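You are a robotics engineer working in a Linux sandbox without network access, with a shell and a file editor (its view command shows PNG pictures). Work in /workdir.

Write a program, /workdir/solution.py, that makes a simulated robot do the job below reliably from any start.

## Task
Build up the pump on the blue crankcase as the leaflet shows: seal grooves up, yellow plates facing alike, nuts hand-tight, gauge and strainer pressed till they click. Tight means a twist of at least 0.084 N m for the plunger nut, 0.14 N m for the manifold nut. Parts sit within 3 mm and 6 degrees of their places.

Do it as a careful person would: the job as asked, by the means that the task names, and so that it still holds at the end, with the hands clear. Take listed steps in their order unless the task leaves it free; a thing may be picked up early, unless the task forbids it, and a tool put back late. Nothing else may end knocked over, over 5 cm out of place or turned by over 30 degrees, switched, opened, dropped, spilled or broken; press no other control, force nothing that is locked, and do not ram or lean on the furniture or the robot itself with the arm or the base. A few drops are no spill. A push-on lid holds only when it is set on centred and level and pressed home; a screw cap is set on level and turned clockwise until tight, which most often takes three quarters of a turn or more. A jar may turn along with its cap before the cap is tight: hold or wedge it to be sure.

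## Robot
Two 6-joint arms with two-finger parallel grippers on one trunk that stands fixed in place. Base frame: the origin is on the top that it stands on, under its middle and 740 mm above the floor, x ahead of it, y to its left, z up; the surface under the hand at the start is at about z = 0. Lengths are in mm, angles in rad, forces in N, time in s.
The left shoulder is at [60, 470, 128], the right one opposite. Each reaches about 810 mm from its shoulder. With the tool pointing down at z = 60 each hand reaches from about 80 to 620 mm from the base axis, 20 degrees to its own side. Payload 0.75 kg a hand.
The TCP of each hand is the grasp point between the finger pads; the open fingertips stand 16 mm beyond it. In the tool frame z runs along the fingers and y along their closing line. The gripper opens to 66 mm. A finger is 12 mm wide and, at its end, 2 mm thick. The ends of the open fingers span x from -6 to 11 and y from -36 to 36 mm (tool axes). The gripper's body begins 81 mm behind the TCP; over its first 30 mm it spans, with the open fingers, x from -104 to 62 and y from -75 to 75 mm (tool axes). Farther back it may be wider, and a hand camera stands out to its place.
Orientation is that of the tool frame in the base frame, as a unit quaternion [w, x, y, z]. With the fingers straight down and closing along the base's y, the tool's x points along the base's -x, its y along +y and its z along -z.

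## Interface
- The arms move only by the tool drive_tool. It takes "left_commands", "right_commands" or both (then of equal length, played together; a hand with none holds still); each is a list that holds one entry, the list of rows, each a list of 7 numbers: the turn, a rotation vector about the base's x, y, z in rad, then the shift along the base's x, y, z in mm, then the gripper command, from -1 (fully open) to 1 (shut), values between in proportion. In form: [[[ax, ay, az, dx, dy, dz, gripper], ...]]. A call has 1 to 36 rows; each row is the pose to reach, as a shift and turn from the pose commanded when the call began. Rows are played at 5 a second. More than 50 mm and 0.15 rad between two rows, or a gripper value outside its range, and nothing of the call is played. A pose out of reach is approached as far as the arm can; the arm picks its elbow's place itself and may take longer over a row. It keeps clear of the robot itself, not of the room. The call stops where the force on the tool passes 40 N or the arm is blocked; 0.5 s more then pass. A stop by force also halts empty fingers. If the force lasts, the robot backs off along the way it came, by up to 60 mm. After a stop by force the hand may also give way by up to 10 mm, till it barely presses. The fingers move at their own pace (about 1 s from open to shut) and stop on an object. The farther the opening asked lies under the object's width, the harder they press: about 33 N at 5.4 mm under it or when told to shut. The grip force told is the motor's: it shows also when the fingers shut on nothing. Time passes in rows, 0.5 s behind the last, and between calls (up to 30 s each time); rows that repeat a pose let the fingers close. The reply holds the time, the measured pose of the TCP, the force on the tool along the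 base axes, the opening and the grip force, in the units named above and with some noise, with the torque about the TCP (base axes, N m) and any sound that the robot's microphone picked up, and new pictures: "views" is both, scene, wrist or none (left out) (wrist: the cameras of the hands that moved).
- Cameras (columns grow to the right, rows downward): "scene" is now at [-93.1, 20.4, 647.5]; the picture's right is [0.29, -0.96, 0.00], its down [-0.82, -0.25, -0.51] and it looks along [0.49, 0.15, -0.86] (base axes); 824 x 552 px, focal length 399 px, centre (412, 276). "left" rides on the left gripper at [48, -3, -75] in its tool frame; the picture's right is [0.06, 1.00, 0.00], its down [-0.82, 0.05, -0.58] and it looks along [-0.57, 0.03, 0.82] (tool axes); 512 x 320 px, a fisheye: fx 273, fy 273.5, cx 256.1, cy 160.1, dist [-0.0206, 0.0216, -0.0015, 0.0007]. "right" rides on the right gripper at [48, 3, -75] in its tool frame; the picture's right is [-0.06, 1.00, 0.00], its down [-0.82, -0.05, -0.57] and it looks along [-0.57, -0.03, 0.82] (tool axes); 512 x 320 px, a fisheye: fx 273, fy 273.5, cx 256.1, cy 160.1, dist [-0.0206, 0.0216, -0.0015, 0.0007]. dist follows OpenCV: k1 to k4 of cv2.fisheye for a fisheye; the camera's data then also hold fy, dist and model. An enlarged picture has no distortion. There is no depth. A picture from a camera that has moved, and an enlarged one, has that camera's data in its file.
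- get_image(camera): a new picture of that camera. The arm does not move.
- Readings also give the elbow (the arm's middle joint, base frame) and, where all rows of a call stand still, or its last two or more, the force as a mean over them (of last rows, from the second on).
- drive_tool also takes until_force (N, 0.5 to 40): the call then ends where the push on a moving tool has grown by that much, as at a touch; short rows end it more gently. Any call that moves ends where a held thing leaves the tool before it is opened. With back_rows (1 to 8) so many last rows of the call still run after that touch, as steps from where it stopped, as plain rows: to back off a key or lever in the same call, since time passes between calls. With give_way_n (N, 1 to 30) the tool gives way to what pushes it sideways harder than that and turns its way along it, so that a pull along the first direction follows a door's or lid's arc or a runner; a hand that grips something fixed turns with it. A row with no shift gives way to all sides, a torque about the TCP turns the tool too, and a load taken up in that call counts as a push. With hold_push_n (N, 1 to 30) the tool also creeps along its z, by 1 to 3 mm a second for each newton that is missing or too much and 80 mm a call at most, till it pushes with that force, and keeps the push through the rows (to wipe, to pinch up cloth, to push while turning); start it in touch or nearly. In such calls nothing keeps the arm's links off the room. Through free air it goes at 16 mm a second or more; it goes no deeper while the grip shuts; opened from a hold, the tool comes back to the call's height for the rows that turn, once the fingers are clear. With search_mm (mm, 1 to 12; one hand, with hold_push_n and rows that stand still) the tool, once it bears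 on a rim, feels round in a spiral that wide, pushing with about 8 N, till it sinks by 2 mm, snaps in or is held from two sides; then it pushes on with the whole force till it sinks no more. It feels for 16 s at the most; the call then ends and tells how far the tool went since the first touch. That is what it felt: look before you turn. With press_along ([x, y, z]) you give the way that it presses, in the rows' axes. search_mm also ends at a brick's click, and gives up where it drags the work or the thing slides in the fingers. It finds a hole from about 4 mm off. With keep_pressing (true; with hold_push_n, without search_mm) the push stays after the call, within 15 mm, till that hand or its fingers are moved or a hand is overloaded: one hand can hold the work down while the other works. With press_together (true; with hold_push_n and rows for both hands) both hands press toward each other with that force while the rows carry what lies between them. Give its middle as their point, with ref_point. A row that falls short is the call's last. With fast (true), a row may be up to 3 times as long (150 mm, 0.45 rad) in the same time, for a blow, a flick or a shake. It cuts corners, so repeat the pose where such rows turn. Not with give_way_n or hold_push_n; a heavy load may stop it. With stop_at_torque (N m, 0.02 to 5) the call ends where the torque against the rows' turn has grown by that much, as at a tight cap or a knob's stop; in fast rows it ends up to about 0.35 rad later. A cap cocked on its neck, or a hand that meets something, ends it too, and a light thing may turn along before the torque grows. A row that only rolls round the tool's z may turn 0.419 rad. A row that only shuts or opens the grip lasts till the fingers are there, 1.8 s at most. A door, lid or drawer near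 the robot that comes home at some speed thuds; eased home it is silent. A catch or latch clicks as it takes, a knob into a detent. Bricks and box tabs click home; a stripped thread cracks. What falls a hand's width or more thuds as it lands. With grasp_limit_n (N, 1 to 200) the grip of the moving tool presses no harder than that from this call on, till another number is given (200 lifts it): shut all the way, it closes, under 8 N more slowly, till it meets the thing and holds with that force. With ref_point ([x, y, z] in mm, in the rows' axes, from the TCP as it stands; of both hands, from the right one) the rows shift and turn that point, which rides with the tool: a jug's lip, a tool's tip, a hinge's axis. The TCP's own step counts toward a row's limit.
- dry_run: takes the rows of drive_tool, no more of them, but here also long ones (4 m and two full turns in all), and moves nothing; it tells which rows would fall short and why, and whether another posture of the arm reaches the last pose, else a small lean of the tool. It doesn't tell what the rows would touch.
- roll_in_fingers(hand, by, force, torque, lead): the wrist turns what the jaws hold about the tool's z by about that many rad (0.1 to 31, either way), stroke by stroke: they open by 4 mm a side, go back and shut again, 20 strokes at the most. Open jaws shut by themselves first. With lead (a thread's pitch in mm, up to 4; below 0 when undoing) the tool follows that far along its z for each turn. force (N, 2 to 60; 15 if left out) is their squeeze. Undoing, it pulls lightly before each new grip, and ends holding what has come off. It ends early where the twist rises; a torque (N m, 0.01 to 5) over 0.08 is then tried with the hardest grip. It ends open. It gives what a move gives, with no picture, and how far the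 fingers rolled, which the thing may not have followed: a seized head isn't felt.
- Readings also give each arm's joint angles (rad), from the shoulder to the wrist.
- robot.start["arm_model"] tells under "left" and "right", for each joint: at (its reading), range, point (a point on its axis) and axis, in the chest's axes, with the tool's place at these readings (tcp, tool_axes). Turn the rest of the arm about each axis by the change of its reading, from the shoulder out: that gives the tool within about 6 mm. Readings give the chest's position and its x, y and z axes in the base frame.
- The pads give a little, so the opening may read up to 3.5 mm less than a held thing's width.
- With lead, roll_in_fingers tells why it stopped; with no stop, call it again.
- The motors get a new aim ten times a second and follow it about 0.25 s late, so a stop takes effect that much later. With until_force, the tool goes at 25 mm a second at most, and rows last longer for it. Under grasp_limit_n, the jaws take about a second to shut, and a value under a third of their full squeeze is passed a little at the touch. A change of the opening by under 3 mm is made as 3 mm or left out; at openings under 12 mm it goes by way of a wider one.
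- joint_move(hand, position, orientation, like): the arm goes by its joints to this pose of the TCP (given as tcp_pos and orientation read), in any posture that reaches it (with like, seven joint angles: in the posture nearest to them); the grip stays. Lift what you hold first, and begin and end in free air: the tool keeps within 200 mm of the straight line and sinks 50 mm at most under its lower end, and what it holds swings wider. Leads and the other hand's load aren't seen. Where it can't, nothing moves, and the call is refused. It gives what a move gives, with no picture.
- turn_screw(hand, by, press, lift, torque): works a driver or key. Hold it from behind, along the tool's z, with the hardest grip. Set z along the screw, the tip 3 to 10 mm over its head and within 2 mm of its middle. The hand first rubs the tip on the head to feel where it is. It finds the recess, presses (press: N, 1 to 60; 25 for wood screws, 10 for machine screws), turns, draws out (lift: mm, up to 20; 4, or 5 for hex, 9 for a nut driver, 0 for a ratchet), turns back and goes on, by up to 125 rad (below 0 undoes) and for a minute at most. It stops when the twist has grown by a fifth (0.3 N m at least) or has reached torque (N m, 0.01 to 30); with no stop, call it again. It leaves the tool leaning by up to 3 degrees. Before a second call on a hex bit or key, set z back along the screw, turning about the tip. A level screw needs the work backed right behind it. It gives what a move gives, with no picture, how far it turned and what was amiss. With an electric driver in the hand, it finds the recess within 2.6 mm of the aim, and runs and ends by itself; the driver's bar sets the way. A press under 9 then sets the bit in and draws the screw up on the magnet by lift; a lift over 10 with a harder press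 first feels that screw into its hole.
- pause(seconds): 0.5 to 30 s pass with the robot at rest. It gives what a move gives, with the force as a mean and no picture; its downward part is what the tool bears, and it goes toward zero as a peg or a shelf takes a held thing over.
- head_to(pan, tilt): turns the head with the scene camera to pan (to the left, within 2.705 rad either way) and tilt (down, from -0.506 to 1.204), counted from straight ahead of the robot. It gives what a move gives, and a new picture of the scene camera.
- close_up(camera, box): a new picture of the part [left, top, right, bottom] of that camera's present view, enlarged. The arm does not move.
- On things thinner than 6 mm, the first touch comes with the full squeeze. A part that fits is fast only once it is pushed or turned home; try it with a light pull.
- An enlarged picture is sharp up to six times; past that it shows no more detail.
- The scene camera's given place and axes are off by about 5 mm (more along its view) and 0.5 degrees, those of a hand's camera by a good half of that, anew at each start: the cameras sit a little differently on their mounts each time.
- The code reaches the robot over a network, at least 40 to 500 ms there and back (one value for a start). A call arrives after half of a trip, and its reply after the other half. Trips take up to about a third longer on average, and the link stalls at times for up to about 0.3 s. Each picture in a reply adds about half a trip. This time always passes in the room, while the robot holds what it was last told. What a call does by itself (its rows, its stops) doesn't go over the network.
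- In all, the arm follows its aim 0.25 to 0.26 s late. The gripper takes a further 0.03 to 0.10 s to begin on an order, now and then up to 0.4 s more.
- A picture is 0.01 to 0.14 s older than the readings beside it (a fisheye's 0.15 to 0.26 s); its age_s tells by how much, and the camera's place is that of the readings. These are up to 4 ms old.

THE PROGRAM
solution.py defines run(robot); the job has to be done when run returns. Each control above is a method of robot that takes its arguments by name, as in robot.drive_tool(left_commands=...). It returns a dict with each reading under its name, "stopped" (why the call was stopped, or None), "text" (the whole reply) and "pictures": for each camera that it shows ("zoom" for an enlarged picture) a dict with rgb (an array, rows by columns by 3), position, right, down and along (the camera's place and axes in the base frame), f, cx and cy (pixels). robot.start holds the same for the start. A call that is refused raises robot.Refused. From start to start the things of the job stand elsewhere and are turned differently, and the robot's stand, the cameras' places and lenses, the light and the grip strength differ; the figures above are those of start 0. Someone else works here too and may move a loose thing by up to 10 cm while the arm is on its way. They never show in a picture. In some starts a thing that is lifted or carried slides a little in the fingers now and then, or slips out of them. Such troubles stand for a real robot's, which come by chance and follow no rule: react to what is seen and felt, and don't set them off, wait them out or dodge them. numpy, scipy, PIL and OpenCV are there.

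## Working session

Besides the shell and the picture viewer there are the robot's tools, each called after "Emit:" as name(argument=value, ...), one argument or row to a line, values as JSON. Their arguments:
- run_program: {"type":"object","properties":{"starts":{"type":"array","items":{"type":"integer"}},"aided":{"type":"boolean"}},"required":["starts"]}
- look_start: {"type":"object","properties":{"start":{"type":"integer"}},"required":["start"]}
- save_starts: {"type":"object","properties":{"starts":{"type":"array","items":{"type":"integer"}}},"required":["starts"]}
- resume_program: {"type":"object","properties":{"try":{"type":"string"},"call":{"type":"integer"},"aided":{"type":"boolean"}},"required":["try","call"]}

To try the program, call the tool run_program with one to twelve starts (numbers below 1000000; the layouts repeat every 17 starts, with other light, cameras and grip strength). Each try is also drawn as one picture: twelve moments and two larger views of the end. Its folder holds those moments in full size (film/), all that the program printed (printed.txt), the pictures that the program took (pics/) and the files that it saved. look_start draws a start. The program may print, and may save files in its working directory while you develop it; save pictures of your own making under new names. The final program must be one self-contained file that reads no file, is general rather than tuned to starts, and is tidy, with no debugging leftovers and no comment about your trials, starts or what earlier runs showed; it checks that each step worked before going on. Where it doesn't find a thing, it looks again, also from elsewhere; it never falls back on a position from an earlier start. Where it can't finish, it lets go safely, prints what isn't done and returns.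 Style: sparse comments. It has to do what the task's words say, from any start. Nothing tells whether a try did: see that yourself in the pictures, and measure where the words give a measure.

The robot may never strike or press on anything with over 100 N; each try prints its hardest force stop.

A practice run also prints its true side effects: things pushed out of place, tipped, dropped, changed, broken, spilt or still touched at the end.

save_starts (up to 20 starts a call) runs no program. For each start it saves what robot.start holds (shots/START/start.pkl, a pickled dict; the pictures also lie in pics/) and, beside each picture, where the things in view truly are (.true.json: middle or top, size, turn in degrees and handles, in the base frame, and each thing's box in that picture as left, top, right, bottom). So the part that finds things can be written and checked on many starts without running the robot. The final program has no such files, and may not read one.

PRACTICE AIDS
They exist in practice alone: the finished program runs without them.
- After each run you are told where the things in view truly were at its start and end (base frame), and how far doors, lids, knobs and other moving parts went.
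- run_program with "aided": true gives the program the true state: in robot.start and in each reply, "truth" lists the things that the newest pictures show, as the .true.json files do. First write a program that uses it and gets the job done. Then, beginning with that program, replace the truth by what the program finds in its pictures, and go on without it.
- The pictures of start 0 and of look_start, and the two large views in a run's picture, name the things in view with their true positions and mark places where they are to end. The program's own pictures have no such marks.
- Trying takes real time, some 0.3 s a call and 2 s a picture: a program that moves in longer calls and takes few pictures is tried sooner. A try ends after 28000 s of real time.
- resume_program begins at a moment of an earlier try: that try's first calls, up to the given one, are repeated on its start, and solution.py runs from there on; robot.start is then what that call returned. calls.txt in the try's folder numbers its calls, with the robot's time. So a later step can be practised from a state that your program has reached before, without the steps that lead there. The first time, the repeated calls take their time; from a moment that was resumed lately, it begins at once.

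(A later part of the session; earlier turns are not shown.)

```bash
cd /workdir && cat dev/p3_arm.py
```

```text
# ---------------------------------------------------------------- arms

UPPER_ARM, ELBOW_OFFSET, FOREARM, HAND = 305.85, 0.19596, 300.0, 199.8
JOINT_LOW = vec(-3.0, -1.75, 0.42, -2.6, 0.25, -2.93)
JOINT_HIGH = vec(3.0, 1.17, 3.0, 2.6, 2.12, 2.93)
JOINT_STIFFNESS = vec(50, 135, 170, 65, 80, 17) * 1000   # N mm / rad
JOINT_STICTION = vec(5.5, 9.5, 6, 1.9, 2.3, 5) / 1000    # how far a joint trails its aim
JOINT_JITTER = vec(2.2, 2.5, 2.5, 1.2, 1.5, 2) / 1000    # the scatter that moving a joint adds
TIP = 16.0
WIDEST = 66.0
SHORT, SLIPPED = "out of reach", "left the tool"
# One finger's cross-sections from tip to root: z, x from, x to, y from, y to (y outward from its pad).
FINGER = ((16.2, -1.5, 8.5, 0, 2.5), (-17, -13.5, 15.5, 3, 17), (-31, -18, 19, 4, 22), (-48, -25, 29, 6, 27), (-67, -25, 29, 6, 27))


def grip_for(width):
    return np.clip(1 - 2 * width / WIDEST, -1, 1)


def finger_corners(width, side, sections):
    return np.array([(x, side * (width / 2 + y), z) for z, x0, x1, y0, y1 in sections for x in (x0, x1) for y in (y0, y1)])


def box_points(low, high, gap=6):
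    axes = [np.linspace(a, b, int(np.ceil((b - a) / gap)) + 1) for a, b in zip(low, high)]
    grid = np.stack(np.meshgrid(*axes), -1).reshape(-1, 3)
    return grid[((grid == low) | (grid == high)).any(1)]


def finger_points(width, gap=4):
    points = []
    for z in np.arange(TIP, -67, -gap):
        x0, x1, y0, y1 = (np.interp(-z, [-s[0] for s in FINGER], [s[k] for s in FINGER]) for k in (1, 2, 3, 4))
        points += [(x, side * (width / 2 + y), z) for side in (-1, 1) for x in np.linspace(x0, x1, 5) for y in (y0, y1)]
    return np.array(points)


# The rail, the body, the camera, the bracket opposite it, and the wrist.
HAND_POINTS = np.vstack([
    box_points((-16, -75, -95), (21, 75, -67)), box_points((-32, -40, -110), (32, 40, -67), 9),
    box_points((30, -12, -100), (63, 12, -70)), box_points((-104, -26, -135), (-32, 26, -83), 9),
    box_points((-40, -40, -230), (40, 40, -110), 20)])
# What the robot keeps away from the foot of its arm.
HAND_BODY = np.vstack([box_points((-30, -75, -95), (30, 75, -67), 30), box_points((-10, -30, -60), (10, 30, TIP), 40)])


def finger_edges(width):
    shape = Shape()
    for side in (-1, 1):
        def at(x, y, z):
            return x, side * (width / 2 + y), z
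        shape.line(at(8.7, 2.93, 14.57), at(12.46, 11.01, -4), 1.0)
        shape.line(at(7.8, -0.08, 16.18), at(-0.6, -0.1, 16.18), 0.7)
        shape.line(at(-1.6, -0.05, 15.4), at(-8.63, 1.92, -4), 1.0)
    return shape


class Arm:
    """One arm: its kinematics, their calibration by the hand camera, and moves that allow for stiction."""

    def __init__(self, link, name):
        self.link, self.name = link, name
        self.sign = -1 if name == "left" else 1
        self.shoulder = vec(60, -470 * self.sign, 128)
        s = -self.sign
        axes = np.array([[0.0594 * s, 0.9982, 0.0009 * s], [-0.8168, 0.0491 * s, -0.5748], [-0.5738, 0.0334 * s, 0.8183]])
        self.mount = picture_pose(dict(position=(47.55, -2.82 * s, -74.97), right=axes[0], down=axes[1], along=axes[2]))
        self.lens = link.robot.start["pictures"][name]
        # Joint zeros, joint flex, camera mount (shift, turn), shoulder place.
        self.errors = np.zeros(19)
        self.doubt = np.diag(np.r_[[0.025] * 6, [0.003] * 2, [0.006] * 2, [2.5] * 3, [0.005] * 3, 6, 6, 3] ** 2)
        self.grip = -1.0
        self.read()
        self.aim = self.q.copy()

    # Kinematics as the readings have them.

    def forward(self, q):
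        swing = rot_z(self.sign * q[0])
        forearm = swing @ rot_y(q[1] + q[2])
        R = forearm @ rot_z(self.sign * q[3]) @ rot_y(q[4]) @ rot_z(self.sign * q[5])
        wrist = self.shoulder + swing @ rot_y(q[1] + ELBOW_OFFSET)[:, 2] * UPPER_ARM + forearm[:, 2] * FOREARM
        return frame(wrist + R[:, 2] * HAND, R)

    def inverse(self, T):
        """Joint angles for a pose; out of reach, those of the stretched arm."""
        w = T[:3, 3] - T[:3, 2] * HAND - self.shoulder
        bend = np.arccos(np.clip((w @ w - UPPER_ARM ** 2 - FOREARM ** 2) / (2 * UPPER_ARM * FOREARM), -1, 1))
        lean = np.arctan2(np.hypot(w[0], w[1]), w[2])
        lean -= np.arctan2(FOREARM * np.sin(bend), UPPER_ARM + FOREARM * np.cos(bend))
        swing = np.arctan2(w[1], w[0])
        M = (rot_z(swing) @ rot_y(lean + bend)).T @ T[:3, :3]
        return vec(self.sign * swing, lean - ELBOW_OFFSET, bend + ELBOW_OFFSET, self.sign * np.arctan2(M[1, 2], M[0, 2]),
                   np.arccos(np.clip(M[2, 2], -1, 1)), self.sign * np.arctan2(M[2, 1], -M[2, 0]))

    def jacobian(self, q):
        T = self.forward(q)
        moved = [self.forward(q + 1e-5 * e) for e in np.eye(6)]
        return np.array([np.r_[M[:3, 3] - T[:3, 3], turn_of(M[:3, :3] @ T[:3, :3].T)] for M in moved]).T / 1e-5

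    # Kinematics with the errors found so far.

    def slip(self, q, errors):
        forearm = rot_y(q[1] + q[2])
        wrist = forearm @ rot_z(self.sign * q[3])
        moment = np.cross((wrist @ rot_y(q[4]))[:, 2], -0.9 * UP)
        elbow = moment[1] + 4.7 * np.sin(q[1] + q[2])
        load = vec(elbow + 8.2 * np.sin(q[1] + ELBOW_OFFSET), elbow, self.sign * moment @ forearm[:, 2], moment @ wrist[:, 1])
        return errors[:6] + np.r_[0, errors[6:10] * load, 0]

    def tool(self, q=None, errors=None):
        q, errors = self.q if q is None else q, self.errors if errors is None else errors
        return shifted(self.forward(q + self.slip(q, errors)), errors[16:])

    def camera(self, q=None, errors=None):
        errors = self.errors if errors is None else errors
        return self.tool(q, errors) @ shifted(self.mount, errors[10:13]) @ frame(R=turn(errors[13:16]))

    def joints(self, T):
        q = self.inverse(shifted(T, -self.errors[16:]))
        return q - self.slip(q - self.slip(q, self.errors), self.errors)

    def margin(self, T):
        """How far the pose is from the arm's limits, in rad; 100 mm from its own foot count as one."""
        q = self.joints(T)
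        body = carry(self.forward(q), HAND_BODY)
        from_foot = np.maximum(np.linalg.norm(body[:, :2] - self.shoulder[:2], axis=1) - 108, body[:, 2] - 170)
        return min((q - JOINT_LOW).min(), (JOINT_HIGH - q).min(), from_foot.min() / 100)

    def reaches(self, T, spare=0.0):
        return self.margin(T) > spare

    def learn(self, predict, seen, information, floor):
        """Kalman update from a thing's pose in the camera; predict gives that pose for a set of errors."""
        noise = np.linalg.inv(information + 1e-4 * np.eye(6)) + np.diag(np.array(floor, float) ** 2)
        errors = self.errors
        for _ in range(2):
            miss = nudge_of(inv(seen) @ predict(errors))
            H = np.array([nudge_of(inv(seen) @ predict(errors + 1e-5 * e)) - miss for e in np.eye(19)]).T / 1e-5
            gain = self.doubt @ H.T @ np.linalg.inv(H @ self.doubt @ H.T + noise)
            errors = self.errors + gain @ (H @ (errors - self.errors) - miss)
        self.errors, self.doubt = errors, self.doubt - gain @ H @ self.doubt

    # Readings.

    def reading(self, what):
        return self.link.reply[f"{self.name}_{what}"]

    def read(self):
        """Joint angles, refined by the finer reading of the tool's pose."""
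        q = np.delete(np.array(self.reading("joint angles"), float), 2)
        w, x, y, z = self.reading("orientation")
        T, weight = self.forward(q), vec(10, 10, 10, 1000, 1000, 1000)
        miss = np.r_[self.reading("tcp_pos") - T[:3, 3], turn_of(Rotation.from_quat([x, y, z, w]).as_matrix() @ T[:3, :3].T)]
        A = np.vstack([self.jacobian(q) * weight[:, None], 1000 * np.eye(6)])
        self.q = q + np.linalg.lstsq(A, np.r_[miss * weight, np.zeros(6)], rcond=None)[0]
        self.width = float(self.reading("gripper_width"))

    def look(self, point, radius):
        """An enlarged hand picture that holds the ball of this radius round the point, at up to 5 pixels to the mm."""
        x, y, z = carry(inv(self.camera()), point)
        off_axis = np.arctan2(np.hypot(x, y), z)
        u, v = vec(self.lens["cx"], self.lens["cy"]) + self.lens["f"] * off_axis * unit(vec(x, y))
        rows, columns = self.lens["rgb"].shape[:2]
        half = np.clip(self.lens["f"] * np.arctan2(radius, norm((x, y, z))) + max(0, -v), 42, 215)
        u, v = np.clip(u, half, columns - half), np.clip(v, 4, rows - 4)
        box = [int(u - half), int(v - 4), int(u + half), int(v + 4)]
        picture = self.link.ask("close_up", camera=self.name, box=box)["pictures"]["zoom"]
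        q = self.inverse(picture_pose(picture) @ inv(self.mount))
        view = View(picture, self.camera(q), min(1, 5 * norm((x, y, z)) / picture["f"]))
        view.q, view.tool = q, self.tool(q)
        return view

    def learn_mount(self, view):
        """Learns where the camera sits from the empty fingers in its picture."""
        fit = view.locate(finger_edges(self.width), view.tool, 8, (3, 3, 3, 0.004, 0.004, 0.004))
        if fit.share > 0.7:
            self.learn(lambda errors: inv(self.camera(view.q, errors)) @ self.tool(view.q, errors),
                       inv(view.pose) @ fit.pose, fit.information, (0.3, 0.3, 0.3, 0.01, 0.01, 0.01))

    def mask_fingers(self, view, width=None):
        for side in (-1, 1):
            for k in range(3):
                corners = finger_corners(self.width if width is None else width, side, FINGER[k:k + 2])
                view.cover(carry(view.tool, corners), margin=int(3 + view.f / 150))

    # Motion.

    def play(self, aims, grips=None, **options):
        """Plays joint aims as rows of drive_tool. Returns why it was stopped, if it was."""
        grips = [self.grip] * len(aims) if grips is None else grips
        while aims:
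            start, rows = self.forward(self.aim), []
            for aim, grip in zip(aims[:36], grips):
                T = self.forward(aim)
                w = turn_of(T[:3, :3] @ start[:3, :3].T)
                rows.append([*map(float, w), *map(float, T[:3, 3] - start[:3, 3]), float(grip)])
                if norm(w) > 2.8:
                    break
            self.link.call("drive_tool", **{f"{self.name}_commands": [rows]}, views="none", **options)
            self.aim, self.grip = aims[len(rows) - 1], grips[len(rows) - 1]
            aims, grips = aims[len(rows):], grips[len(rows):]
            if self.link.reply.get("stopped") or SHORT in self.link.reply.get("text", ""):
                self.aim = self.q.copy()
                return self.link.reply.get("stopped") or SHORT
        return None

    def bearing(self, point):
        return float(np.arctan2(point[1] - self.shoulder[1], point[0] - self.shoulder[0]))

    def leant(self, T, spare=0.05):
        """The pose, with the hand leant toward the shoulder as far as it takes to reach it; else None."""
        axis = rot_z(self.bearing(T[:3, 3]))[:, 1]
        for lean in np.arange(0, 1.2, 0.06):
            for sign in (-1, 1):
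                pose = frame(T[:3, 3], turn(sign * lean * axis) @ T[:3, :3])
                if self.reaches(pose, spare):
                    return pose
        return None

    def path(self, start, goal, pace):
        """Joint angles along an arc round the shoulder; the wrist rolls the way its joint allows."""
        first, last = self.joints(start), self.joints(goal)
        ways = [self.bearing(T[:3, 3]) for T in (start, goal)]
        a, b = (frame(R=rot_z(-way)) @ shifted(T, -self.shoulder) for way, T in zip(ways, (start, goal)))
        swing = turn_of(turn_onto(a[:3, 2], b[:3, 2]))
        count = max(norm(goal[:3, 3] - start[:3, 3]) / pace, np.abs(last - first).max() / 0.1, 1)
        count = int(np.ceil(1.3 * count + 1 if pace > 10 else count))
        shares = np.arange(1, count + 1) / count
        path = []
        for t in shares - (pace > 10) * 0.6 * np.sin(2 * np.pi * shares) / (2 * np.pi):
            T = frame(a[:3, 3] + t * (b[:3, 3] - a[:3, 3]), turn(t * swing) @ a[:3, :3])
            q = self.joints(frame(self.shoulder, rot_z(ways[0] + t * (ways[1] - ways[0]))) @ T)
            path.append(np.r_[q[:5], first[5] + t * (last[5] - first[5])])
        return path

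    def spaced(self, aims):
        """Adds rows in between wherever two aims lie too far apart for one row."""
        out, last = [], self.aim
        for aim in aims:
            step = nudge_of(inv(self.forward(last)) @ self.forward(aim))
            count = int(max(norm(step[:3]) / 45, norm(step[3:]) / 0.135, np.abs(aim - last).max() / 0.2)) + 1
            out += [last + (aim - last) * k / count for k in range(1, count + 1)]
            last = aim
        return out

    def move(self, *goals, pace=32.0, rest=0, free=True):
        """Moves through poses. With free, nothing should be touched."""
        path, start = [], self.tool()
        for goal in goals:
            path += self.path(start, goal, pace)
            start = goal
        self.follow(path, rest, free)

    def follow(self, path, rest, free, width=None):
        """Leads each joint along the path by as much as it lags. With width, the fingers first open to that."""
        aims, way, before, last = [], np.zeros(6), self.q.copy(), self.q.copy()
        for q, ahead in zip(path, path[2:] + path[-1:] * 2):
            moving = np.abs(ahead - last) > 0.0015
            way, last = np.where(moving, np.sign(ahead - last), way), np.where(moving, q, last)
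            aims.append(q + way * JOINT_STICTION)
        aims = [self.aim] * (width is not None) + self.spaced(aims) + aims[-1:] * rest
        stopped = self.play(aims, None if width is None else [grip_for(width)] * len(aims))
        if stopped and stopped != SHORT and free:
            raise Trouble(f"the {self.name} arm was {stopped}")
        if free and not stopped:
            self.learn_lag(before, way, np.abs(path[-1] - before) > 0.03)

    def learn_lag(self, before, way, slid=False):
        """Puts each joint's aim where its lag shows it to be: the true aim can't be read."""
        slid = slid | ((self.q - before) * way > 0.0012)
        error = self.q + way * JOINT_STICTION - self.aim
        trailing = self.aim + np.where(np.abs(error) > 0.006, 0.85, 0.4) * error
        stuck = np.clip(self.aim, self.q - 0.75 * JOINT_STICTION, self.q + 0.75 * JOINT_STICTION)
        self.aim = np.where(slid, trailing, stuck)

    def miss(self, goal, point):
        """The shift of a point of the tool, and the turn, that are left to the goal."""
        T = self.tool()
        return np.r_[carry(goal, point) - carry(T, point), turn_of(goal[:3, :3] @ T[:3, :3].T)]

    def lever(self, point):
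        J = self.jacobian(self.q)
        J[:3] += np.cross(J[3:].T, self.tool()[:3, :3] @ point).T
        return J

    def inch(self, goal, point, leeway, free=True):
        """A small step toward the goal, by those joints that make it with the least jitter."""
        leeway = leeway * (1, 1, 0.8, 0.6, 0.6, 0.6)
        J, miss = self.lever(point) / leeway[:, None], self.miss(goal, point) / leeway
        best, least = None, np.inf
        for chosen in list(itertools.product((0, 1), repeat=6))[1:]:
            step = np.linalg.lstsq(J * chosen, miss, rcond=None)[0] * chosen
            cost = norm(J @ step - miss) ** 2 + norm(J * chosen * JOINT_JITTER) ** 2
            if cost < least:
                best, least = step, cost
        before, way = self.q.copy(), np.sign(best)
        stopped = self.play(self.spaced([self.q + best + way * JOINT_STICTION]) + [self.q + best + way * JOINT_STICTION])
        if free and not stopped:
            self.learn_lag(before, way)
        return stopped

    def settle(self, goal, point, leeway, tries=8):
        """Inches till a point of the tool is within the leeway: level, in height, in tilt and in yaw."""
        leeway = np.repeat(leeway, (2, 1, 2, 1))
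        for k in range(tries + 1):
            miss = self.miss(goal, point) / leeway
            if max(norm(miss[:2]), abs(miss[2]), norm(miss[3:5]), abs(miss[5])) < 1 + 0.12 * max(0, k - 2):
                say("    settled", k, miss * leeway * (1, 1, 1, 1e3, 1e3, 1e3))  #DBG
                return True
            if k == tries or self.inch(goal, point, leeway):
                say("    NOT settled", k, miss * leeway * (1, 1, 1, 1e3, 1e3, 1e3))  #DBG
                return False

    def lower(self, goal, point, leeway):
        """Inches down, pushing with a few newtons at most. Returns the height left to go."""
        leeway, stalled = np.repeat(leeway, (2, 1, 2, 1)), 0
        left = -self.miss(goal, point)[2]
        while left > 0.8 and stalled < 3:
            step = min(left, 3) + 2.5 * stalled
            if self.inch(shifted(goal, (left - step) * UP), point, leeway, free=False):
                stalled = 3
            before, left = left, -self.miss(goal, point)[2]
            stalled = stalled + 1 if before - left < 0.5 else 0
            say("    lower", self.miss(goal, point)[:3], self.reading("wrist_force"))  #DBG
        return left

    def strain(self, force, point):
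        """How far the aims must lead the joints for a point of the tool to push down with this force."""
        torque = self.lever(point)[2] * -force
        return torque / JOINT_STIFFNESS + np.clip(torque / JOINT_STIFFNESS, -0.5 * JOINT_STICTION, 0.5 * JOINT_STICTION)

    def press(self, force, point):
        """Pushes down with about this force, then rests."""
        lead = self.strain(force, point)
        count = int(force / 2.5) + 1
        self.play([self.q + lead * k / count for k in range(1, count + 1)] + [self.q + lead] * 3)
        say("    press", force, self.reading("wrist_force"), self.tool()[:3, 3], self.link.clicks)  #DBG
        self.play(self.spaced([self.q.copy()]))

    def jaws(self, width, rows=1, **options):
        """Works the fingers, with the arm at rest where it is."""
        aims = self.spaced([self.q.copy()]) + [self.q.copy()] * rows
        self.play(aims, [self.grip] * (len(aims) - rows) + [grip_for(width)] * rows, **options)


class Link:
    """The robot, its latest readings, the clicks that it has heard, and its two arms."""

    def __init__(self, robot):
        self.robot, self.reply, self.clicks = robot, robot.start, 0
        self.arms = [Arm(self, "left"), Arm(self, "right")]

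    def ask(self, control, **arguments):
        try:
            reply = getattr(self.robot, control)(**arguments)
        except self.robot.Refused as refusal:
            raise Trouble(f"{control} was refused: {refusal}") from refusal
        self.clicks += any(sound in reply.get("text", "") for sound in ("click", "snap"))
        return reply

    def call(self, control, **arguments):
        self.reply = self.ask(control, **arguments)
        for arm in self.arms:
            arm.read()
```

```bash
cd /workdir && cat dev/p4_bench.py dev/p4b_spot.py
```

```text
# ---------------------------------------------------------------- the bench

def robot_shape():
    shape = Shape().post(56, 0, 66)
    for x in (0, -20, -40, -60, -80):
        shape.post(32, 0, 400, (x, 0))
    for y in (-470, 470):
        shape.post(112, 0, 24, (60, y)).post(72, 0, 170, (60, y)).block((-150, y - 55, 0), (0, y + 55, 80))
    return shape


class Relief:
    """The height of what stands on each cell of the table."""
    LOW, SIZE, CELL, LAYER, CEILING = vec(-160, -800), (470, 800), 2.0, 4.0, 244.0

    def __init__(self, heights):
        self.heights, self.distances = heights, {}

    @classmethod
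    def cells(cls, points):
        return np.round((points[..., :2] - cls.LOW) / cls.CELL).astype(np.int32)

    def plus(self, things):
        """With these shapes, each at its pose, standing on it too."""
        heights = self.heights.copy()
        for corners in sorted((c for shape, pose in things for c in solids(shape, pose)), key=lambda c: c[:, 2].max()):
            cv2.fillConvexPoly(heights, cv2.convexHull(self.cells(corners)), float(corners[:, 2].max()))
        return Relief(np.maximum(heights, self.heights))

    def clearance(self, points):
        """The least level distance from these points to anything that stands higher than they are."""
        if points[:, 2].min() < 0:
            return -100.0
        columns, rows = np.clip(self.cells(points), 0, np.array(self.SIZE) - 1).T
        layers = np.clip(points[:, 2] / self.LAYER, 0, self.CEILING / self.LAYER).astype(int)
        least = np.inf
        for layer in np.unique(layers):
            if layer not in self.distances:
                free = (self.heights <= layer * self.LAYER).astype(np.uint8)
                level = cv2.distanceTransform(free, cv2.DIST_L2, 5) - cv2.distanceTransform(1 - free, cv2.DIST_L2, 3)
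                self.distances[layer] = np.clip(level * self.CELL - 1, -100, 100).astype(np.int8)
            chosen = layers == layer
            least = min(least, self.distances[layer][rows[chosen], columns[chosen]].min())
        return float(least)

    def room(self, arm, T, width, headroom=0.0, load=None, floor=0.0):
        """The clearance of the hand, the forearm and the load at this pose; the fingers may come down to floor."""
        fingers = finger_points(width) if load is None else np.vstack([finger_points(width), load])
        q = arm.joints(T)
        back = -rot_z(arm.sign * q[0]) @ rot_y(q[1] + q[2])[:, 2]
        forearm = carry(T, (0, 0, -HAND)) + np.arange(0, 150, 15)[:, None] * back - 35 * UP
        fingers = np.maximum(carry(T, fingers) - headroom * UP, (-np.inf, -np.inf, floor + self.LAYER if floor else 0))
        return self.clearance(np.vstack([fingers, np.vstack([carry(T, HAND_POINTS) - 6 * UP, forearm]) - headroom * UP]))


def lean_back(heights, first):
    """From this column on, what hides a long stretch of the table is a leaflet, and leans back."""
    depth = np.zeros_like(heights)
    for column in range(first, heights.shape[1]):
        depth[:, column] = (depth[:, column - 1] + Relief.CELL) * (heights[:, column] > 0)
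    stretch = depth.copy()
    for column in range(heights.shape[1] - 2, first - 1, -1):
        stretch[:, column] = np.maximum(depth[:, column], stretch[:, column + 1] * (depth[:, column] > 0))
    return np.where(stretch > 120, np.minimum(heights, 4 + 1.8 * depth), heights)


def plate_first(view, pose):
    """The crankcase's pose, turned round if the side that should bear the yellow plate is plain blue."""
    plate = carry(pose, [(-42, y, z) for y in range(-18, 19, 3) for z in (34, 38, 42)])
    yellow = pick_up(view.tints(), view.project(plate))[:, 1]
    return pose @ frame(R=rot_z(np.pi)) if np.mean(yellow > 0.05) < 0.1 and np.mean(yellow < -0.3) > 0.2 else pose


class Bench:
    """What the head camera knows of the table, in a frame in which the crankcase stands level at z = 0."""

    def __init__(self, link):
        self.link = link
        self.correction = np.eye(4)
        self.wide = self.pump = None

    def overview(self):
        picture = self.link.ask("get_image", camera="scene")["pictures"]["scene"]
        self.wide = View(picture, self.correction @ picture_pose(picture))
        return self.wide

    def zoom(self, point, scale):
        """An enlarged head picture round the point, with about this many pixels to the mm."""
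        size = vec(*self.wide.rgb.shape[1::-1])
        half = size / 2 * np.clip(self.wide.f / (scale * norm(point - self.wide.eye)), 1 / 6, 1)
        middle = np.clip(self.wide.project(point), half, size - half)
        box = [int(v) for v in np.r_[middle - half, middle + half]]
        picture = self.link.ask("close_up", camera="scene", box=box)["pictures"]["zoom"]
        return View(picture, self.correction @ picture_pose(picture))

    def find_crankcase(self):
        for pan in (0.12, 0.6, -0.4):
            self.link.call("head_to", pan=pan, tilt=1.0)
            view, shape = self.overview(), crankcase_shape()
            blue = view.from_above(blueness(view.image), (100, -500), (110, 250), 40, 4) > 0.02
            blue = cv2.blur(blue.astype(np.float32), (12, 40))
            row, column = np.unravel_index(blue.argmax(), blue.shape)
            guess = vec(130 + 4 * column, -500 + 4 * row, 0)
            view, spread = self.zoom(guess + 60 * UP, 2.2), (8, 8, 5, 0.007, 0.007, 0.1)
            for yaws in (np.arange(-0.2, 0.21, 0.1), np.arange(-1.6, 1.6, 0.08)):
                fits = [view.fit(shape, view.search(shape, frame(guess, rot_z(yaw)), 60), spread, reaches=(12, 8, 5, 3, 2))
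                        for yaw in yaws]
                best = max(fits, key=lambda fit: fit.count)
                if best.share > 0.55:
                    return self.level(view, plate_first(view, best.pose))
        raise Trouble("the crankcase was not found")

    def level(self, view, pose):
        self.correction = frame(view.eye, turn_onto(pose[:3, 2], UP)) @ frame(-view.eye)
        self.correction = shifted(self.correction, -UP * (self.correction @ pose)[2, 3])
        self.pump = self.correction @ pose
        self.overview()

    def map_strangers(self, things):
        """A relief of all but these things and their shadows: each cell as high as the head camera's outlines allow."""
        view = self.overview()
        table = np.zeros_like(view.open)
        corners = carry(self.pump, [(x, y, 0) for x in (-220, 200) for y in (-280, 280)])
        cv2.fillConvexPoly(table, cv2.convexHull(view.project(corners).astype(np.int32)), 1)
        taken = np.uint8(unlike_wood(view.tints(table)))
        _, labels, boxes, _ = cv2.connectedComponentsWithStats(1 - cv2.morphologyEx(taken, cv2.MORPH_CLOSE, np.ones((3, 3))))
        taken = ((labels == 0) | (boxes[labels, 4] < 60)).astype(np.uint8)
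        for shape, pose in things:
            for corners in solids(shape, pose):
                view.cover(corners, margin=2)
        taken *= view.open > 0
        standing, heights = 1, 0
        for z in np.arange(0, Relief.CEILING - 4, 4.0):
            standing = standing & view.from_above(taken, Relief.LOW, Relief.SIZE, z, Relief.CELL)
            heights = heights + np.float32(4) * standing
        known = cv2.dilate(Relief(0 * heights).plus(things).heights, cv2.getStructuringElement(cv2.MORPH_ELLIPSE, (11, 11)))
        return Relief(lean_back(heights, Relief.cells(self.pump[:3, 3])[0] + 50) * (known == 0))


# ---------------------------------------------------------------- finding parts

LEAST_TINGE = dict(black=0.25, white=0.2, brass=0.5, green=0.4, steel=0.33, blue=0.35)


def colour_mask(tints, colour):
    red, yellow, bright = np.moveaxis(tints, -1, 0)
    if colour == "green":
        return (red < -0.2) & (yellow > -0.33)
    if colour == "black":
        return (bright < -0.36) & (red > -0.22) & (red < 0.03) & (yellow < 0) & (yellow > -0.4)
    if colour == "white":
        return (yellow < -0.075) & (yellow > -0.33) & (bright > -0.12)
    if colour == "steel":
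        return (yellow < -0.06) & (yellow > -0.36) & (red > -0.2)
    if colour == "brass":
        return ((yellow > 0.06) & (red < 0.12)) | (bright > 0.2)
    if colour == "blue":
        return (yellow < -0.38) & (red < -0.14)
    return (red > 0.1) & (yellow < 0.06)


def spots(view, mask, z, radius, least):
    """The places at the height z where the mask fills a patch of this radius and leaves its surround free."""
    low, cell = vec(-120, -700), 2.0
    flat = view.from_above(mask * view.open, low, (420, 720), z, cell)
    sides = [2 * int(half / cell) + 1 for half in (0.88 * radius, radius + 3, radius + 9)]
    patch, inner, outer = (cv2.boxFilter(flat, -1, (side, side), normalize=False) for side in sides)
    merit = cv2.GaussianBlur(patch / sides[0] ** 2 - 1.5 * (outer - inner) / (sides[2] ** 2 - sides[1] ** 2), (0, 0), 1)
    rows, columns = np.nonzero((merit > least) & (merit == cv2.dilate(merit, np.ones((11, 11)))))
    return [np.r_[low + cell * vec(columns[k], rows[k]), z] for k in np.argsort(-merit[rows, columns])]


def colour_match(view, mask, clutter, part):
    """0 where the part's outline is in view, has its colour and is ringed by bare wood; else less."""
    scale = view.f / norm(part.middle - view.eye)
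    hulls = [cv2.convexHull(np.clip(view.project(corners), -2000, 3000).astype(np.int32))
             for corners in solids(part.kind.shape, part.pose)]
    low, high = np.vstack(hulls).min((0, 1)) - int(6 * scale), np.vstack(hulls).max((0, 1)) + int(6 * scale)
    outside = np.ones((high - low)[::-1], np.uint8)
    for hull in hulls:
        cv2.fillConvexPoly(outside, hull - low, 0)
    away = cv2.distanceTransform(outside, cv2.DIST_L2, 3) / scale
    seen, mask, clutter = (cv2.warpAffine(layer, np.c_[np.eye(2), -low], outside.shape[::-1]) > 0
                           for layer in (view.open, mask, clutter))
    body, band = (away == 0) & seen, (away > 2) & (away < 6) & seen
    if not body.any() or not band.any():
        return -1.0
    lack, unseen = LEAST_TINGE[part.kind.colour] - mask[body].mean(), 0.9 - body.sum() / (away == 0).sum()
    return -2 * max(0, lack) - 0.6 * max(0, unseen) - 0.5 * mask[band].mean() - 0.35 * clutter[band].mean()


def lying_poses(kind, spot, count=12):
    centred = frame(UP * kind.width / 2, LYING) @ frame(-UP * kind.height / 2)
    return [frame(spot * (1, 1, 0), rot_z(2 * np.pi * k / count)) @ centred for k in range(count)]


def table_spread(pose):
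    up = np.abs(pose[2, :3])
    return np.r_[3 - 2.2 * up, 0.003 + 0.2 * up]


def manifold_guesses(view, tints):
    """For each red spot, the manifold's pose that lays its other port on the bluest place."""
    port, guesses = Shape().ring(9.5, MANIFOLD.height, (0, 21), 16).points, []
    for spot in spots(view, np.float32(colour_mask(tints, "red")), MANIFOLD.height, 12, 0.2):
        poses = [pose @ frame((0, 21, 0)) for pose in spun(frame(spot * (1, 1, 0)), np.arange(0, 2 * np.pi, 0.04))]
        yellow = pick_up(tints, view.project([carry(pose, port) for pose in poses]))[..., 1].mean(1)
        if yellow.min() < -0.24:
            guesses.append([poses[yellow.argmin()]])
    return guesses


def spot_parts(view, kind, tints, posture, wanted):
    """Parts of this kind that the picture may show at wanted places, each with its merit."""
    mask, clutter, found = np.float32(colour_mask(tints, kind.colour)), np.float32(unlike_wood(tints)), []
    if kind is MANIFOLD:
        guesses = manifold_guesses(view, tints)
    elif posture:
        top, least = kind.height * (0.7 if kind.flats else 0.95), 0.6 * LEAST_TINGE[kind.colour] + 0.2 * (kind.colour == "white")
        guesses = [spun(frame(spot * (1, 1, 0)), (0, 0.35, 0.7) if kind.flats else (0,))
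                   for spot in spots(view, mask, top, kind.width / 2, least)]
    else:
        guesses = [lying_poses(kind, spot) for spot in spots(view, mask, 0.7 * kind.width, 0.45 * kind.size, 0.15)]
    for poses in [poses for poses in guesses if wanted(poses[0][:3, 3])][:12]:
        if max(colour_match(view, mask, clutter, Part(kind, pose)) for pose in poses[:3]) < -0.75:
            continue
        fits = [view.fit(kind.shape, view.search(kind.shape, pose, 7, UP), table_spread(pose), reaches=(4, 3, 2))
                for pose in poses]
        fit = max(fits, key=lambda fit: fit.count)
        found.append(Part(kind, fit.pose, fit.share + colour_match(view, mask, clutter, Part(kind, fit.pose))))
    return found
```

```bash
cd /workdir && cat dev/p5_job.py
```

```text
# ---------------------------------------------------------------- getting about

# Tool yaw from the arm's bearing, pitch and roll of the views that calibrate an arm.
CALIBRATION_VIEWS = ((0, 0.1, 0), (1.5, 0, 0), (2.6, -0.2, 0), (0.7, 0.3, 0.3), (-0.7, 0.3, -0.3), (-1.5, 0, 0),
                     (0, -0.25, 0), (0, 0.5, 0))
FREE_SIGHT = unit(vec(-0.25, 0, 1))   # in the tool's axes, the middle of what the fingers leave of the picture


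class Workshop:
    """Moves the arms about the bench, clear of what stands on it."""

    def __init__(self, robot):
        self.link = Link(robot)
        self.arms = self.link.arms
        self.bench = Bench(self.link)
        self.strangers = None
        self.parts, self.filled, self.empty = [], [], list(SEATS)
        self.calibrated, self.parked = set(), set()

    def pump_shape(self):
        shape = crankcase_shape()
        for seat in self.filled:
            shape.join(seat.kind.shape, (0, seat.y, seat.z), edges=seat.kind is MANIFOLD)
        return shape

    def things(self, without=None):
        origin = np.mean([arm.errors[16:] * (1, 1, 0) for arm in self.arms], axis=0)
        without = without and (without.instead or without)
        loose = [(part.kind.shape, part.pose) for part in self.parts if part is not without]
        return [(robot_shape(), frame(origin)), (self.pump_shape(), self.bench.pump)] + loose

    def relief(self, without=None):
        return self.strangers.plus(self.things(without))

    def remap(self):
        for arm in self.arms:
            self.park(arm)
        self.strangers = self.bench.map_strangers(self.things())
        keep("wide", self.bench.wide, pump=self.bench.pump, heights=np.uint8(self.strangers.heights)[::1], parts=[(p.kind.name, p.pose, p.merit) for p in self.parts], errors=[a.errors for a in self.arms], filled=[SEATS.index(s) for s in self.filled])  #DBG

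    def route(self, arm, goal, width, load):
        """Up, across and down, at the least height that clears everything."""
        relief, start = self.relief(), arm.tool()
        best, most = None, -np.inf
        for height in np.r_[np.arange(max(start[2, 3], goal[2, 3]), 320, 20), 320]:
            above = [arm.leant(frame((T[0, 3], T[1, 3], height), T[:3, :3]), 0.0) for T in (start, goal)]
            if any(T is None for T in above):
                continue
            spare = np.inf
            for q in [arm.joints(above[0])] + arm.path(*above, 20):
                T = arm.tool(q)
                from_end = min(norm(T[:2, 3] - end[:2, 3]) for end in (start, goal))
                reachable = np.all(q > JOINT_LOW - 0.02) and np.all(q < JOINT_HIGH + 0.02)
                room = relief.room(arm, T, width, min(14, 3 + from_end / 2), load) if reachable else -100
                spare = min(spare, room - min(15, 2 + from_end / 4))
                if spare < max(most, -14):
                    break
            if spare > most:
                best, most = above, spare
            if spare >= 0:
                break
        if most < 0: say("  tight route", most)  #DBG
        if most < -14:
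            raise Trouble("there is no clear way for the arm")
        return [T for T, end in zip(best, (start, goal)) if norm(T[:3, 3] - end[:3, 3]) > 1] + [goal]

    def travel(self, arm, goal, width=None, load=None):
        for other in self.arms:
            if other is not arm:
                self.park(other)
        self.parked.discard(arm)
        arm.move(*self.route(arm, goal, max(arm.width, width or 0), load), rest=2)
        if width is not None and abs(arm.width - width) > 2.5:
            arm.jaws(width)

    def park(self, arm):
        if arm not in self.parked:
            goal = frame(arm.shoulder + (200, 0, 172), facing(0))
            arm.move(*(self.route(arm, goal, arm.width, None) if self.strangers else [goal]))
            self.parked.add(arm)

    def calibrate(self, arm):
        middle = carry(self.bench.pump, (0, 0, DECK))
        way, good = arm.bearing(middle), 0
        for yaw, pitch, roll in CALIBRATION_VIEWS:
            for lean in np.arange(0, 1.2, 0.1):
                R = turn(-lean * rot_z(way)[:, 1]) @ facing(way + yaw, pitch, roll)
                sight = R @ FREE_SIGHT
                T = frame(middle - 200 * sight - R @ arm.mount[:3, 3], R)
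                T = shifted(T, -sight * max(0, (200 if good else 240) - T[2, 3]) / max(0.3, -sight[2]))
                if arm.reaches(T, 0.06):
                    self.travel(arm, T, WIDEST)
                    view = arm.look(middle, 125)
                    arm.learn_mount(view)
                    good += self.sight_pump(arm, view, 50) is not None
                    break
        say("calibrated", arm.name, good, arm.errors[16:], self.link.reply["time"])  #DBG
        if good < 4:
            raise Trouble(f"the {arm.name} hand's camera did not find the crankcase")
        self.calibrated.add(arm)

    def sight_pump(self, arm, view, radius, learn=True):
        """Finds the pump in a hand's picture, learns from it, and tells where it stands for that arm."""
        view.pose, view.tool = arm.camera(view.q), arm.tool(view.q)
        arm.mask_fingers(view)
        turns = (0, 0.04, -0.04, 0.08, -0.08, 0.12, -0.12)
        fit = view.locate(self.pump_shape(), self.bench.pump, radius, (10, 10, 10, 0.1, 0.1, 0.1), turns, 0.8)
        keep("pump", view, fit=fit.pose, share=fit.share, arm=arm.name, width=arm.width, filled=[SEATS.index(s) for s in self.filled])  #DBG
        if radius < 20: say("  pump", nudge_of(inv(self.bench.pump) @ fit.pose) * (1, 1, 1, 57, 57, 57), fit.share, fit.count)  #DBG
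        if fit.share < 0.7 or fit.count < 30:
            return None
        seen = inv(view.pose) @ fit.pose
        if learn:
            arm.learn(lambda errors: inv(arm.camera(view.q, errors)) @ self.bench.pump, seen, fit.information,
                      (0.3, 0.3, 0.3, 0.003, 0.003, 0.003))
        return arm.camera(view.q) @ seen


# ---------------------------------------------------------------- searching

LIKELY, SURE = 0.5, 0.62   # merits of a find


def crowds(part, other):
    x, y, _ = carry(inv(other.pose), part.middle)
    return (abs(x) < 26 and abs(y) < 92) if other.kind is MANIFOLD else norm((part.middle - other.middle)[:2]) < 19


class Finder(Workshop):
    """Keeps the list of loose parts."""

    def lacking(self, kind, merit=SURE):
        return sum(seat.kind is kind for seat in self.empty) - sum(part.kind is kind and part.merit > merit for part in self.parts)

    def in_area(self, point):
        return -60 < point[0] < 640 and abs(point[1] - self.bench.pump[1, 3]) < 500

    def note(self, view, kinds, tumbled):
        """Adds what the picture shows of these kinds, and keeps the likeliest parts."""
        for corners in solids(self.pump_shape(), self.bench.pump):
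            view.cover(corners, 1)
        tints, found = view.tints(), self.parts
        for kind in kinds:
            usual = int(kind is not STRAINER)
            for posture in (usual, 1 - usual)[:1 + (tumbled and kind is not MANIFOLD)]:
                for part in spot_parts(view, kind, tints, posture, self.in_area):
                    part.merit -= 0.08 * (posture != usual)
                    found.append(part)
        self.parts = []
        for part in sorted(found, key=lambda part: (part.kind is not MANIFOLD, -part.merit)):
            if part.merit > LIKELY and self.lacking(part.kind, 0) > 0 and not any(crowds(part, other) for other in self.parts):
                self.parts.append(part)
        keep("note", view, parts=[(p.kind.name, p.pose, p.merit) for p in self.parts])  #DBG

    def scan(self, kinds, near, tumbled=False):
        """Looks the table over with the head's camera, till no part of these kinds lacks."""
        tiles = [vec(x, self.bench.pump[1, 3] + y, 0) for x in (90, 270, 480) for y in (-310, 0, 310)]
        for tile in sorted(tiles, key=lambda tile: norm(tile - near)):
            kinds = [kind for kind in kinds if self.lacking(kind) > 0]
            if kinds:
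                self.note(self.bench.zoom(tile, 1.9), kinds, tumbled)

    def hiding_places(self):
        """Spots behind the tall things, as the head sees them."""
        tall = [part.middle for part in self.parts if part.kind.height > 40]
        places = [spot + 45 * unit((spot - self.bench.wide.eye) * (1, 1, 0)) for spot in tall]
        return [place * (1, 1, 0) for place in [self.bench.pump[:3, 3] + (95, y, 0) for y in (60, -60)] + places]

    def peek(self, places, kinds, tumbled=False):
        """Looks at these places from above with a hand's camera, till no part of these kinds lacks."""
        leans = sorted(itertools.product(np.arange(0, 0.9, 0.1), np.arange(-0.6, 0.7, 0.2)),
                       key=lambda lean: lean[0] + 2 * abs(lean[1]))
        for place in places:
            kinds = [kind for kind in kinds if self.lacking(kind) > 0]
            if not kinds:
                return
            arm, relief = min(self.arms, key=lambda arm: norm(arm.shoulder - place)), self.relief()
            for (side, ahead), yaw in itertools.product(leans, (0, 1.5, -1.5)):
                sight = rot_x(side * arm.sign) @ rot_y(-ahead) @ -UP
                R = turn_onto(-UP, sight) @ facing(arm.bearing(place) + yaw, 0.25)
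                T = frame(place - 290 * sight - R @ arm.mount[:3, 3], R)
                if arm.reaches(T, 0.05) and relief.room(arm, T, WIDEST, 15) > 12:
                    self.travel(arm, T, WIDEST)
                    view = arm.look(place, 115)
                    arm.mask_fingers(view)
                    self.note(view, kinds, tumbled)
                    break

    def survey(self):
        """Finds the crankcase, learns how the arms truly stand, and finds the parts."""
        if self.bench.pump is None:
            for arm in self.arms:
                self.park(arm)
            self.bench.find_crankcase()
        self.scan(KINDS, self.bench.pump[:3, 3])
        self.remap()
        for arm in self.arms:
            if arm not in self.calibrated:
                self.calibrate(arm)
        self.peek(self.hiding_places(), KINDS)
        self.remap()
        say("SURVEY", self.bench.pump[:3, 3], yaw_of(self.bench.pump), [(p.kind.name, *p.middle[:2].round().tolist(), round(p.merit, 2)) for p in self.parts], "lacking", [(k.name, self.lacking(k, 0)) for k in KINDS if self.lacking(k, 0)], self.link.reply["time"])  #DBG

    def search(self, kind, near):
        """Looks everywhere for the parts of this kind that lack, however they lie."""
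        for arm in self.arms:
            self.park(arm)
        self.scan([kind], near, True)
        places = sorted(self.hiding_places() + [near], key=lambda place: norm(place - near))
        self.peek(places, [kind], True)
        if self.lacking(kind, 0) > 0:
            grid = [vec(x, self.bench.pump[1, 3] + y, 0) for x in (110, 290, 470) for y in range(-360, 361, 180)]
            self.peek(sorted(grid, key=lambda place: norm(place - near)), [kind], True)
        self.remap()
        say("SEARCH", near, [(p.kind.name, *p.middle[:2].round().tolist(), p.posture, round(p.merit, 2)) for p in self.parts if p.kind is kind], "lacking", self.lacking(kind, 0), self.link.reply["time"])  #DBG
```

```bash
cd /workdir && cat dev/p6_handle.py
```

```text
# ---------------------------------------------------------------- planning a carry

GAP = 5.5          # between each open finger and the part
PAD_MIDDLE = 3.3   # along the tool's x
SPINS = np.arange(24) * np.pi / 12


def lowest_tip(T, width):
    return min(carry(T, finger_corners(width, side, FINGER[:1]))[:, 2].min() for side in (-1, 1))


def top_of(kind, pose):
    return carry(pose, kind.hull)[:, 2].max()


def resting(kind, spot, posture):
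    """The poses in which a part can rest on a spot of the table."""
    return spun(frame(spot * (1, 1, 0)), SPINS) if posture else lying_poses(kind, spot, len(SPINS))


class Plan:
    """A carry: the arm, its pose in the part's frame, and the part's poses before and after."""

    def __init__(self, part, arm, grip, lean, source, target, merit):
        self.part, self.kind, self.arm, self.grip, self.lean = part, part.kind, arm, grip, lean
        self.source, self.target, self.merit = source, target, merit
        self.seat = None
        self.held = None   # while the part is held: its pose in the tool's frame
        self.rest = None   # once the part is on its rod or in its hole: its pose
        self.clicked = False

    @property
    def goal(self):
        return self.target @ inv(self.held)

    @property
    def high(self):
        return self.rest[2, 3] - self.target[2, 3]


class Planner(Finder):
    """Chooses arms, grips and places."""

    boldness = 0.0   # how much of the clearance may be missing

    def rate(self, arm, T, relief, width, rise, floor=0.0):
        """How good a pose is to work at, coming from rise above it. A stretched arm works badly."""
        above = shifted(T, rise * UP)
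        margin = arm.margin(T) if T[2, 2] < -0.3 else 0
        margin = min(margin, arm.margin(above) + 0.03) if margin > 0.05 else 0
        if margin < 0.05 or arm.joints(above)[2] < 0.76 - 0.02 * self.boldness:
            return -np.inf
        q, room = arm.joints(T), relief.room(arm, T, width, floor=floor)
        strain = np.maximum(0, vec(1.3 - q[2], abs(q[5]) - 2.2, abs(q[3]) - 1.2, 0.14 - margin)) @ (10, 3, 3, 40)
        return min(room, 6) + 0.2 * np.clip(room, 0, 14) - strain if room > -self.boldness else -np.inf

    def opening(self, kind):
        return min(WIDEST, kind.width + 2 * GAP - min(4, self.boldness))

    def grips(self, part, leans):
        kind, up = part.kind, part.pose[2, :3]
        for lean in leans:
            for spin in (-np.pi / 2, np.pi / 2) if kind is MANIFOLD else (0,):
                hold = kind.hold if part.posture or kind is STRAINER else kind.height / 2
                grip = frame(hold * UP, facing(spin, lean)) @ frame(-vec(PAD_MIDDLE, 0, TIP - 3))
                if part.posture:
                    grip = shifted(grip, up * max(0, 2.2 - lowest_tip(part.level_pose() @ grip, kind.width)))
                yield grip, lean

    def best_source(self, arm, part, grip, relief, near=None):
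        """The best of the poses that the part may be taken to have. A nut turns a little as the fingers close."""
        kind, rated = part.kind, []
        spins = SPINS if part.posture and kind is not MANIFOLD else SPINS[:1]
        for spin, pose in zip(spins, spun(part.level_pose(), spins)):
            askew = abs(wrap(spin, np.pi / 3)) * (kind.flats == 6)
            if askew < 0.3:
                T = pose @ grip
                merit = self.rate(arm, T, relief, self.opening(kind), 45) - 12 * askew
                rated.append((merit - (0 if near is None else 2 * np.abs(arm.joints(T) - near).max()), pose))
        return max(rated, key=lambda pair: pair[0])

    def plan(self, part, targets, leans, rise, floor=0.0):
        """The best way to take the part to one of these poses, or None."""
        relief, best = self.relief(part), None
        for grip, lean in self.grips(part, leans):
            for arm in self.arms:
                cost = 9 * abs(lean - leans[0]) + 4 * part.failed.count((arm, lean))
                if best and best.merit > 16.5 - cost:
                    continue
                merit, source = self.best_source(arm, part, grip, relief)
                if merit > -np.inf:
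                    merits = [self.rate(arm, target @ grip, relief, part.kind.width + 9, rise, floor) for target in targets]
                    merit += max(merits) - cost
                    if merit > (best.merit if best else -np.inf):
                        best = Plan(part, arm, grip, lean, source, targets[np.argmax(merits)], merit)
        return best

    def plan_to_seat(self, part, seat):
        kind = part.kind
        if kind.flats and not part.posture:
            return None
        leans = [lean for lean in (0, 0.2, -0.2, 0.4, -0.4, -0.6, 0.6, -0.8) if abs(lean) <= kind.lean]
        targets = spun(self.bench.pump @ seat.pose, [0] if kind is MANIFOLD else SPINS)
        plan = self.plan(part, targets, leans if part.posture else (-0.9, -0.75, -1.05, -1.2), seat.way + 12, seat.floor)
        if plan:
            plan.seat = seat
        return plan

    def plan_to_table(self, part, seat):
        """A carry to a free spot from which the part can go on to its seat."""
        kind, relief, tried = part.kind, self.relief(part), []
        posture = int(kind is not STRAINER)
        leans = {(1, 1): (0, 0.2, -0.2, 0.4, -0.4, -0.6, 0.6, 0.8, -0.8),
                 (0, 0): (-1.57, -1.3, -1.0, -1.85)}.get((part.posture, posture), (-0.8, -0.65, -0.95))
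        if all(self.best_source(arm, part, grip, relief)[0] == -np.inf for grip, _ in self.grips(part, leans) for arm in self.arms):
            return None
        spots = [vec(x, y, 1) for x in range(120, 461, 15) for y in range(-240, 241, 15)]
        for spot in sorted(spots, key=lambda spot: np.hypot(spot[0] - 165, 0.5 * spot[1])):
            if len(tried) == 14 or any(norm(spot - other) < 40 for other in tried) or relief.clearance(spot[None]) < 30:
                continue
            targets = [pose for pose in resting(kind, spot, posture) if relief.clearance(carry(pose, kind.hull) * (1, 1, 0)) > 20]
            tried += [spot] * bool(targets)
            if kind is MANIFOLD or not posture:
                targets = [pose for pose in targets[::2] if self.plan_to_seat(Part(kind, pose, instead=part), seat)]
            elif targets and not self.plan_to_seat(Part(kind, targets[0], instead=part), seat):
                continue
            plan = self.plan(part, targets, leans, 45) if targets else None
            if plan:
                return plan
        return None

    def next_carry(self, parts, seats):
        """To a seat if that can be, else to a better spot."""
        best = None
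        for seat, part in itertools.product(seats, parts):
            plan = self.plan_to_seat(part, seat)
            if plan and (best is None or plan.merit > best.merit):
                best = plan
            if best and best.merit > 11:
                break
        for part in parts:
            best = best or self.plan_to_table(part, seats[0])
        return best

    def choose(self, kind):
        parts = sorted((part for part in self.parts if part.kind is kind), key=lambda part: len(part.failed))
        for self.boldness in (0, 3, 7, 12):
            best = self.next_carry(parts, [seat for seat in self.empty if seat.kind is kind])
            if best:
                say("PLAN", kind.name, best.part.middle, "->", best.seat.y if best.seat else best.target[:3, 3], best.arm.name, "lean", best.lean, "merit", best.merit, "bold", self.boldness, "t", self.link.reply["time"], clock())  #DBG
                return best
        raise Trouble(f"no {kind.name} can be gripped" if parts else f"no {kind.name} was found")


# ---------------------------------------------------------------- handling

# Leeways of a pose: level, in height, in tilt and in yaw.
ROUGH, NEAT, EXACT = vec(1.8, 3, 0.035, 0.05), vec(1.2, 0.8, 0.03, 0.04), vec(0.7, 1.5, 0.022, 0.05)


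class Handler(Planner):
    """Picks parts up and puts them down."""

    def see(self, arm, part, radius):
        """Measures a part on the table with the hand's camera."""
        kind, up = part.kind, np.abs(part.pose[2, :3])
        view = arm.look(part.middle, radius + 0.7 * kind.size)
        arm.mask_fingers(view)
        turns = {0: (0,), 2: (0, 0.04, -0.04), 6: (0, 0.26, -0.26, 0.52)}[kind.flats] if part.posture else (0, 0.1, -0.1, 0.2, -0.2)
        fit = view.locate(kind.shape, part.level_pose(), radius, np.r_[3 - up, 0.003 + 0.2 * up], turns, 0.8, UP)
        keep("see", view, fit=fit.pose, share=fit.share, kind=kind.name, arm=arm.name, width=arm.width)  #DBG
        say("  see", kind.name, fit.pose[:3, 3], "moved", fit.pose[:3, 3] - part.pose[:3, 3], fit.share)  #DBG
        if fit.share < 0.33:
            self.parts.remove(part)
            raise Trouble(f"the {kind.name} is not where it was")
        part.pose = fit.pose

    def holds(self, plan):
        return plan.held is not None and plan.arm.grip > 0.99 and -0.45 < plan.arm.width / plan.kind.width - 1 < 0.25

    def check_grip(self, plan):
        if not self.holds(plan):
            raise Trouble(f"the {plan.kind.name} is not in the hand")

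    def in_hand(self, plan):
        """Measures how the part sits between the fingers."""
        self.check_grip(plan)
        arm, kind, held = plan.arm, plan.kind, plan.held
        view = arm.look(carry(arm.tool() @ held, UP * kind.height / 2), 8 + 0.6 * kind.size)
        arm.mask_fingers(view)
        shape = kind.shape.squashed(min(1, (arm.width + 0.4) / kind.width)) if kind in (OIL_SEAL, WATER_SEAL) else kind.shape
        across = np.abs(held[1, :3])
        spread = np.r_[2 - 1.5 * across, 0.012 + 0.001 * kind.size * across]
        fit = view.best_fit(shape, [view.tool @ shifted(held, (x, 0, 0)) for x in (0, -1.5, 1.5, -3, 3, -5, 5)], spread)
        keep("held", view, fit=fit.pose, share=fit.share, kind=kind.name, arm=arm.name, width=arm.width, held=held)  #DBG
        say("  held", (inv(view.tool) @ fit.pose)[:3, 3], "change", nudge_of(inv(view.tool @ held) @ fit.pose) * (1, 1, 1, 57, 57, 57), fit.share, arm.width)  #DBG
        if fit.share > 0.35:
            plan.held = inv(view.tool) @ fit.pose

    def above(self, part, T, gap):
        return shifted(T, UP * (top_of(part.kind, part.pose) + gap - lowest_tip(T, part.kind.width)))

    def pick(self, plan):
        """Takes the part off the table."""
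        part, arm, kind = plan.part, plan.arm, plan.kind
        pad = carry(inv(plan.grip), UP * kind.hold)
        self.travel(arm, self.above(part, plan.source @ plan.grip, 25), self.opening(kind))
        for radius in (22, 6):
            self.see(arm, part, radius)
            merit, plan.source = self.best_source(arm, part, plan.grip, self.relief(part), arm.q)
            if merit == -np.inf:
                raise Trouble(f"there is no room to grip the {kind.name}")
            goal = plan.source @ plan.grip
            hover = self.above(part, goal, 7)
            if norm(arm.miss(goal, pad)[3:]) > 0.15:
                self.travel(arm, hover)
            elif radius > 6:
                arm.move(hover, pace=8, rest=2)
        arm.settle(hover, pad, ROUGH)
        arm.move(shifted(goal, UP), pace=4, rest=1)
        if not arm.settle(goal, pad, NEAT) and norm(arm.miss(goal, pad)[:3]) > 3:
            raise Trouble(f"the fingers do not get round the {kind.name}")
        held = inv(arm.tool()) @ plan.source
        plan.held = shifted(held, (0, -held[1, 3], 0))
        self.parts.remove(part)
        arm.jaws(0, 2 if kind.squeeze > 8 else 4, grasp_limit_n=kind.squeeze)
        say("  shut", arm.width, arm.reading("gripper_force"), arm.miss(goal, pad)[:3], self.link.reply["time"])  #DBG
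        self.check_grip(plan)
        arm.move(self.above(part, goal, 15), pace=8)
        self.check_grip(plan)

    def bring(self, plan, by):
        """Carries the held part till it is this far from its target, and measures how it is held."""
        self.travel(plan.arm, shifted(plan.goal, by), load=carry(plan.held, plan.kind.hull))
        self.in_hand(plan)

    def release(self, plan):
        plan.held = None
        plan.arm.jaws(min(WIDEST, plan.kind.width + 9), 2)

    def rise(self, arm, height):
        """Lifts the fingertips straight up to this height, as far as the arm can."""
        T = arm.tool()
        way = height - lowest_tip(T, arm.width)
        if way > 1:
            arm.move(arm.leant(shifted(T, way * UP), 0.0) if way > 45 else shifted(T, way * UP), pace=8, rest=2, free=False)

    def set_down(self, plan):
        """Puts the held part on the table."""
        part, arm = plan.part, plan.arm
        self.bring(plan, 25 * UP)
        foot = plan.held[:3, 3]
        arm.move(shifted(plan.goal, 5 * UP), pace=5, rest=1)
        arm.settle(shifted(plan.goal, 4 * UP), foot, vec(3, 2, 0.015, 0.05))
        arm.lower(shifted(plan.goal, -3 * UP), foot, ROUGH)
        self.check_grip(plan)
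        part.pose = arm.tool() @ plan.held
        say("  down", part.pose[:3, 3], "target", plan.target[:3, 3])  #DBG
        self.parts.append(part)
        self.release(plan)
        self.rise(arm, top_of(plan.kind, part.pose) + 8)
```

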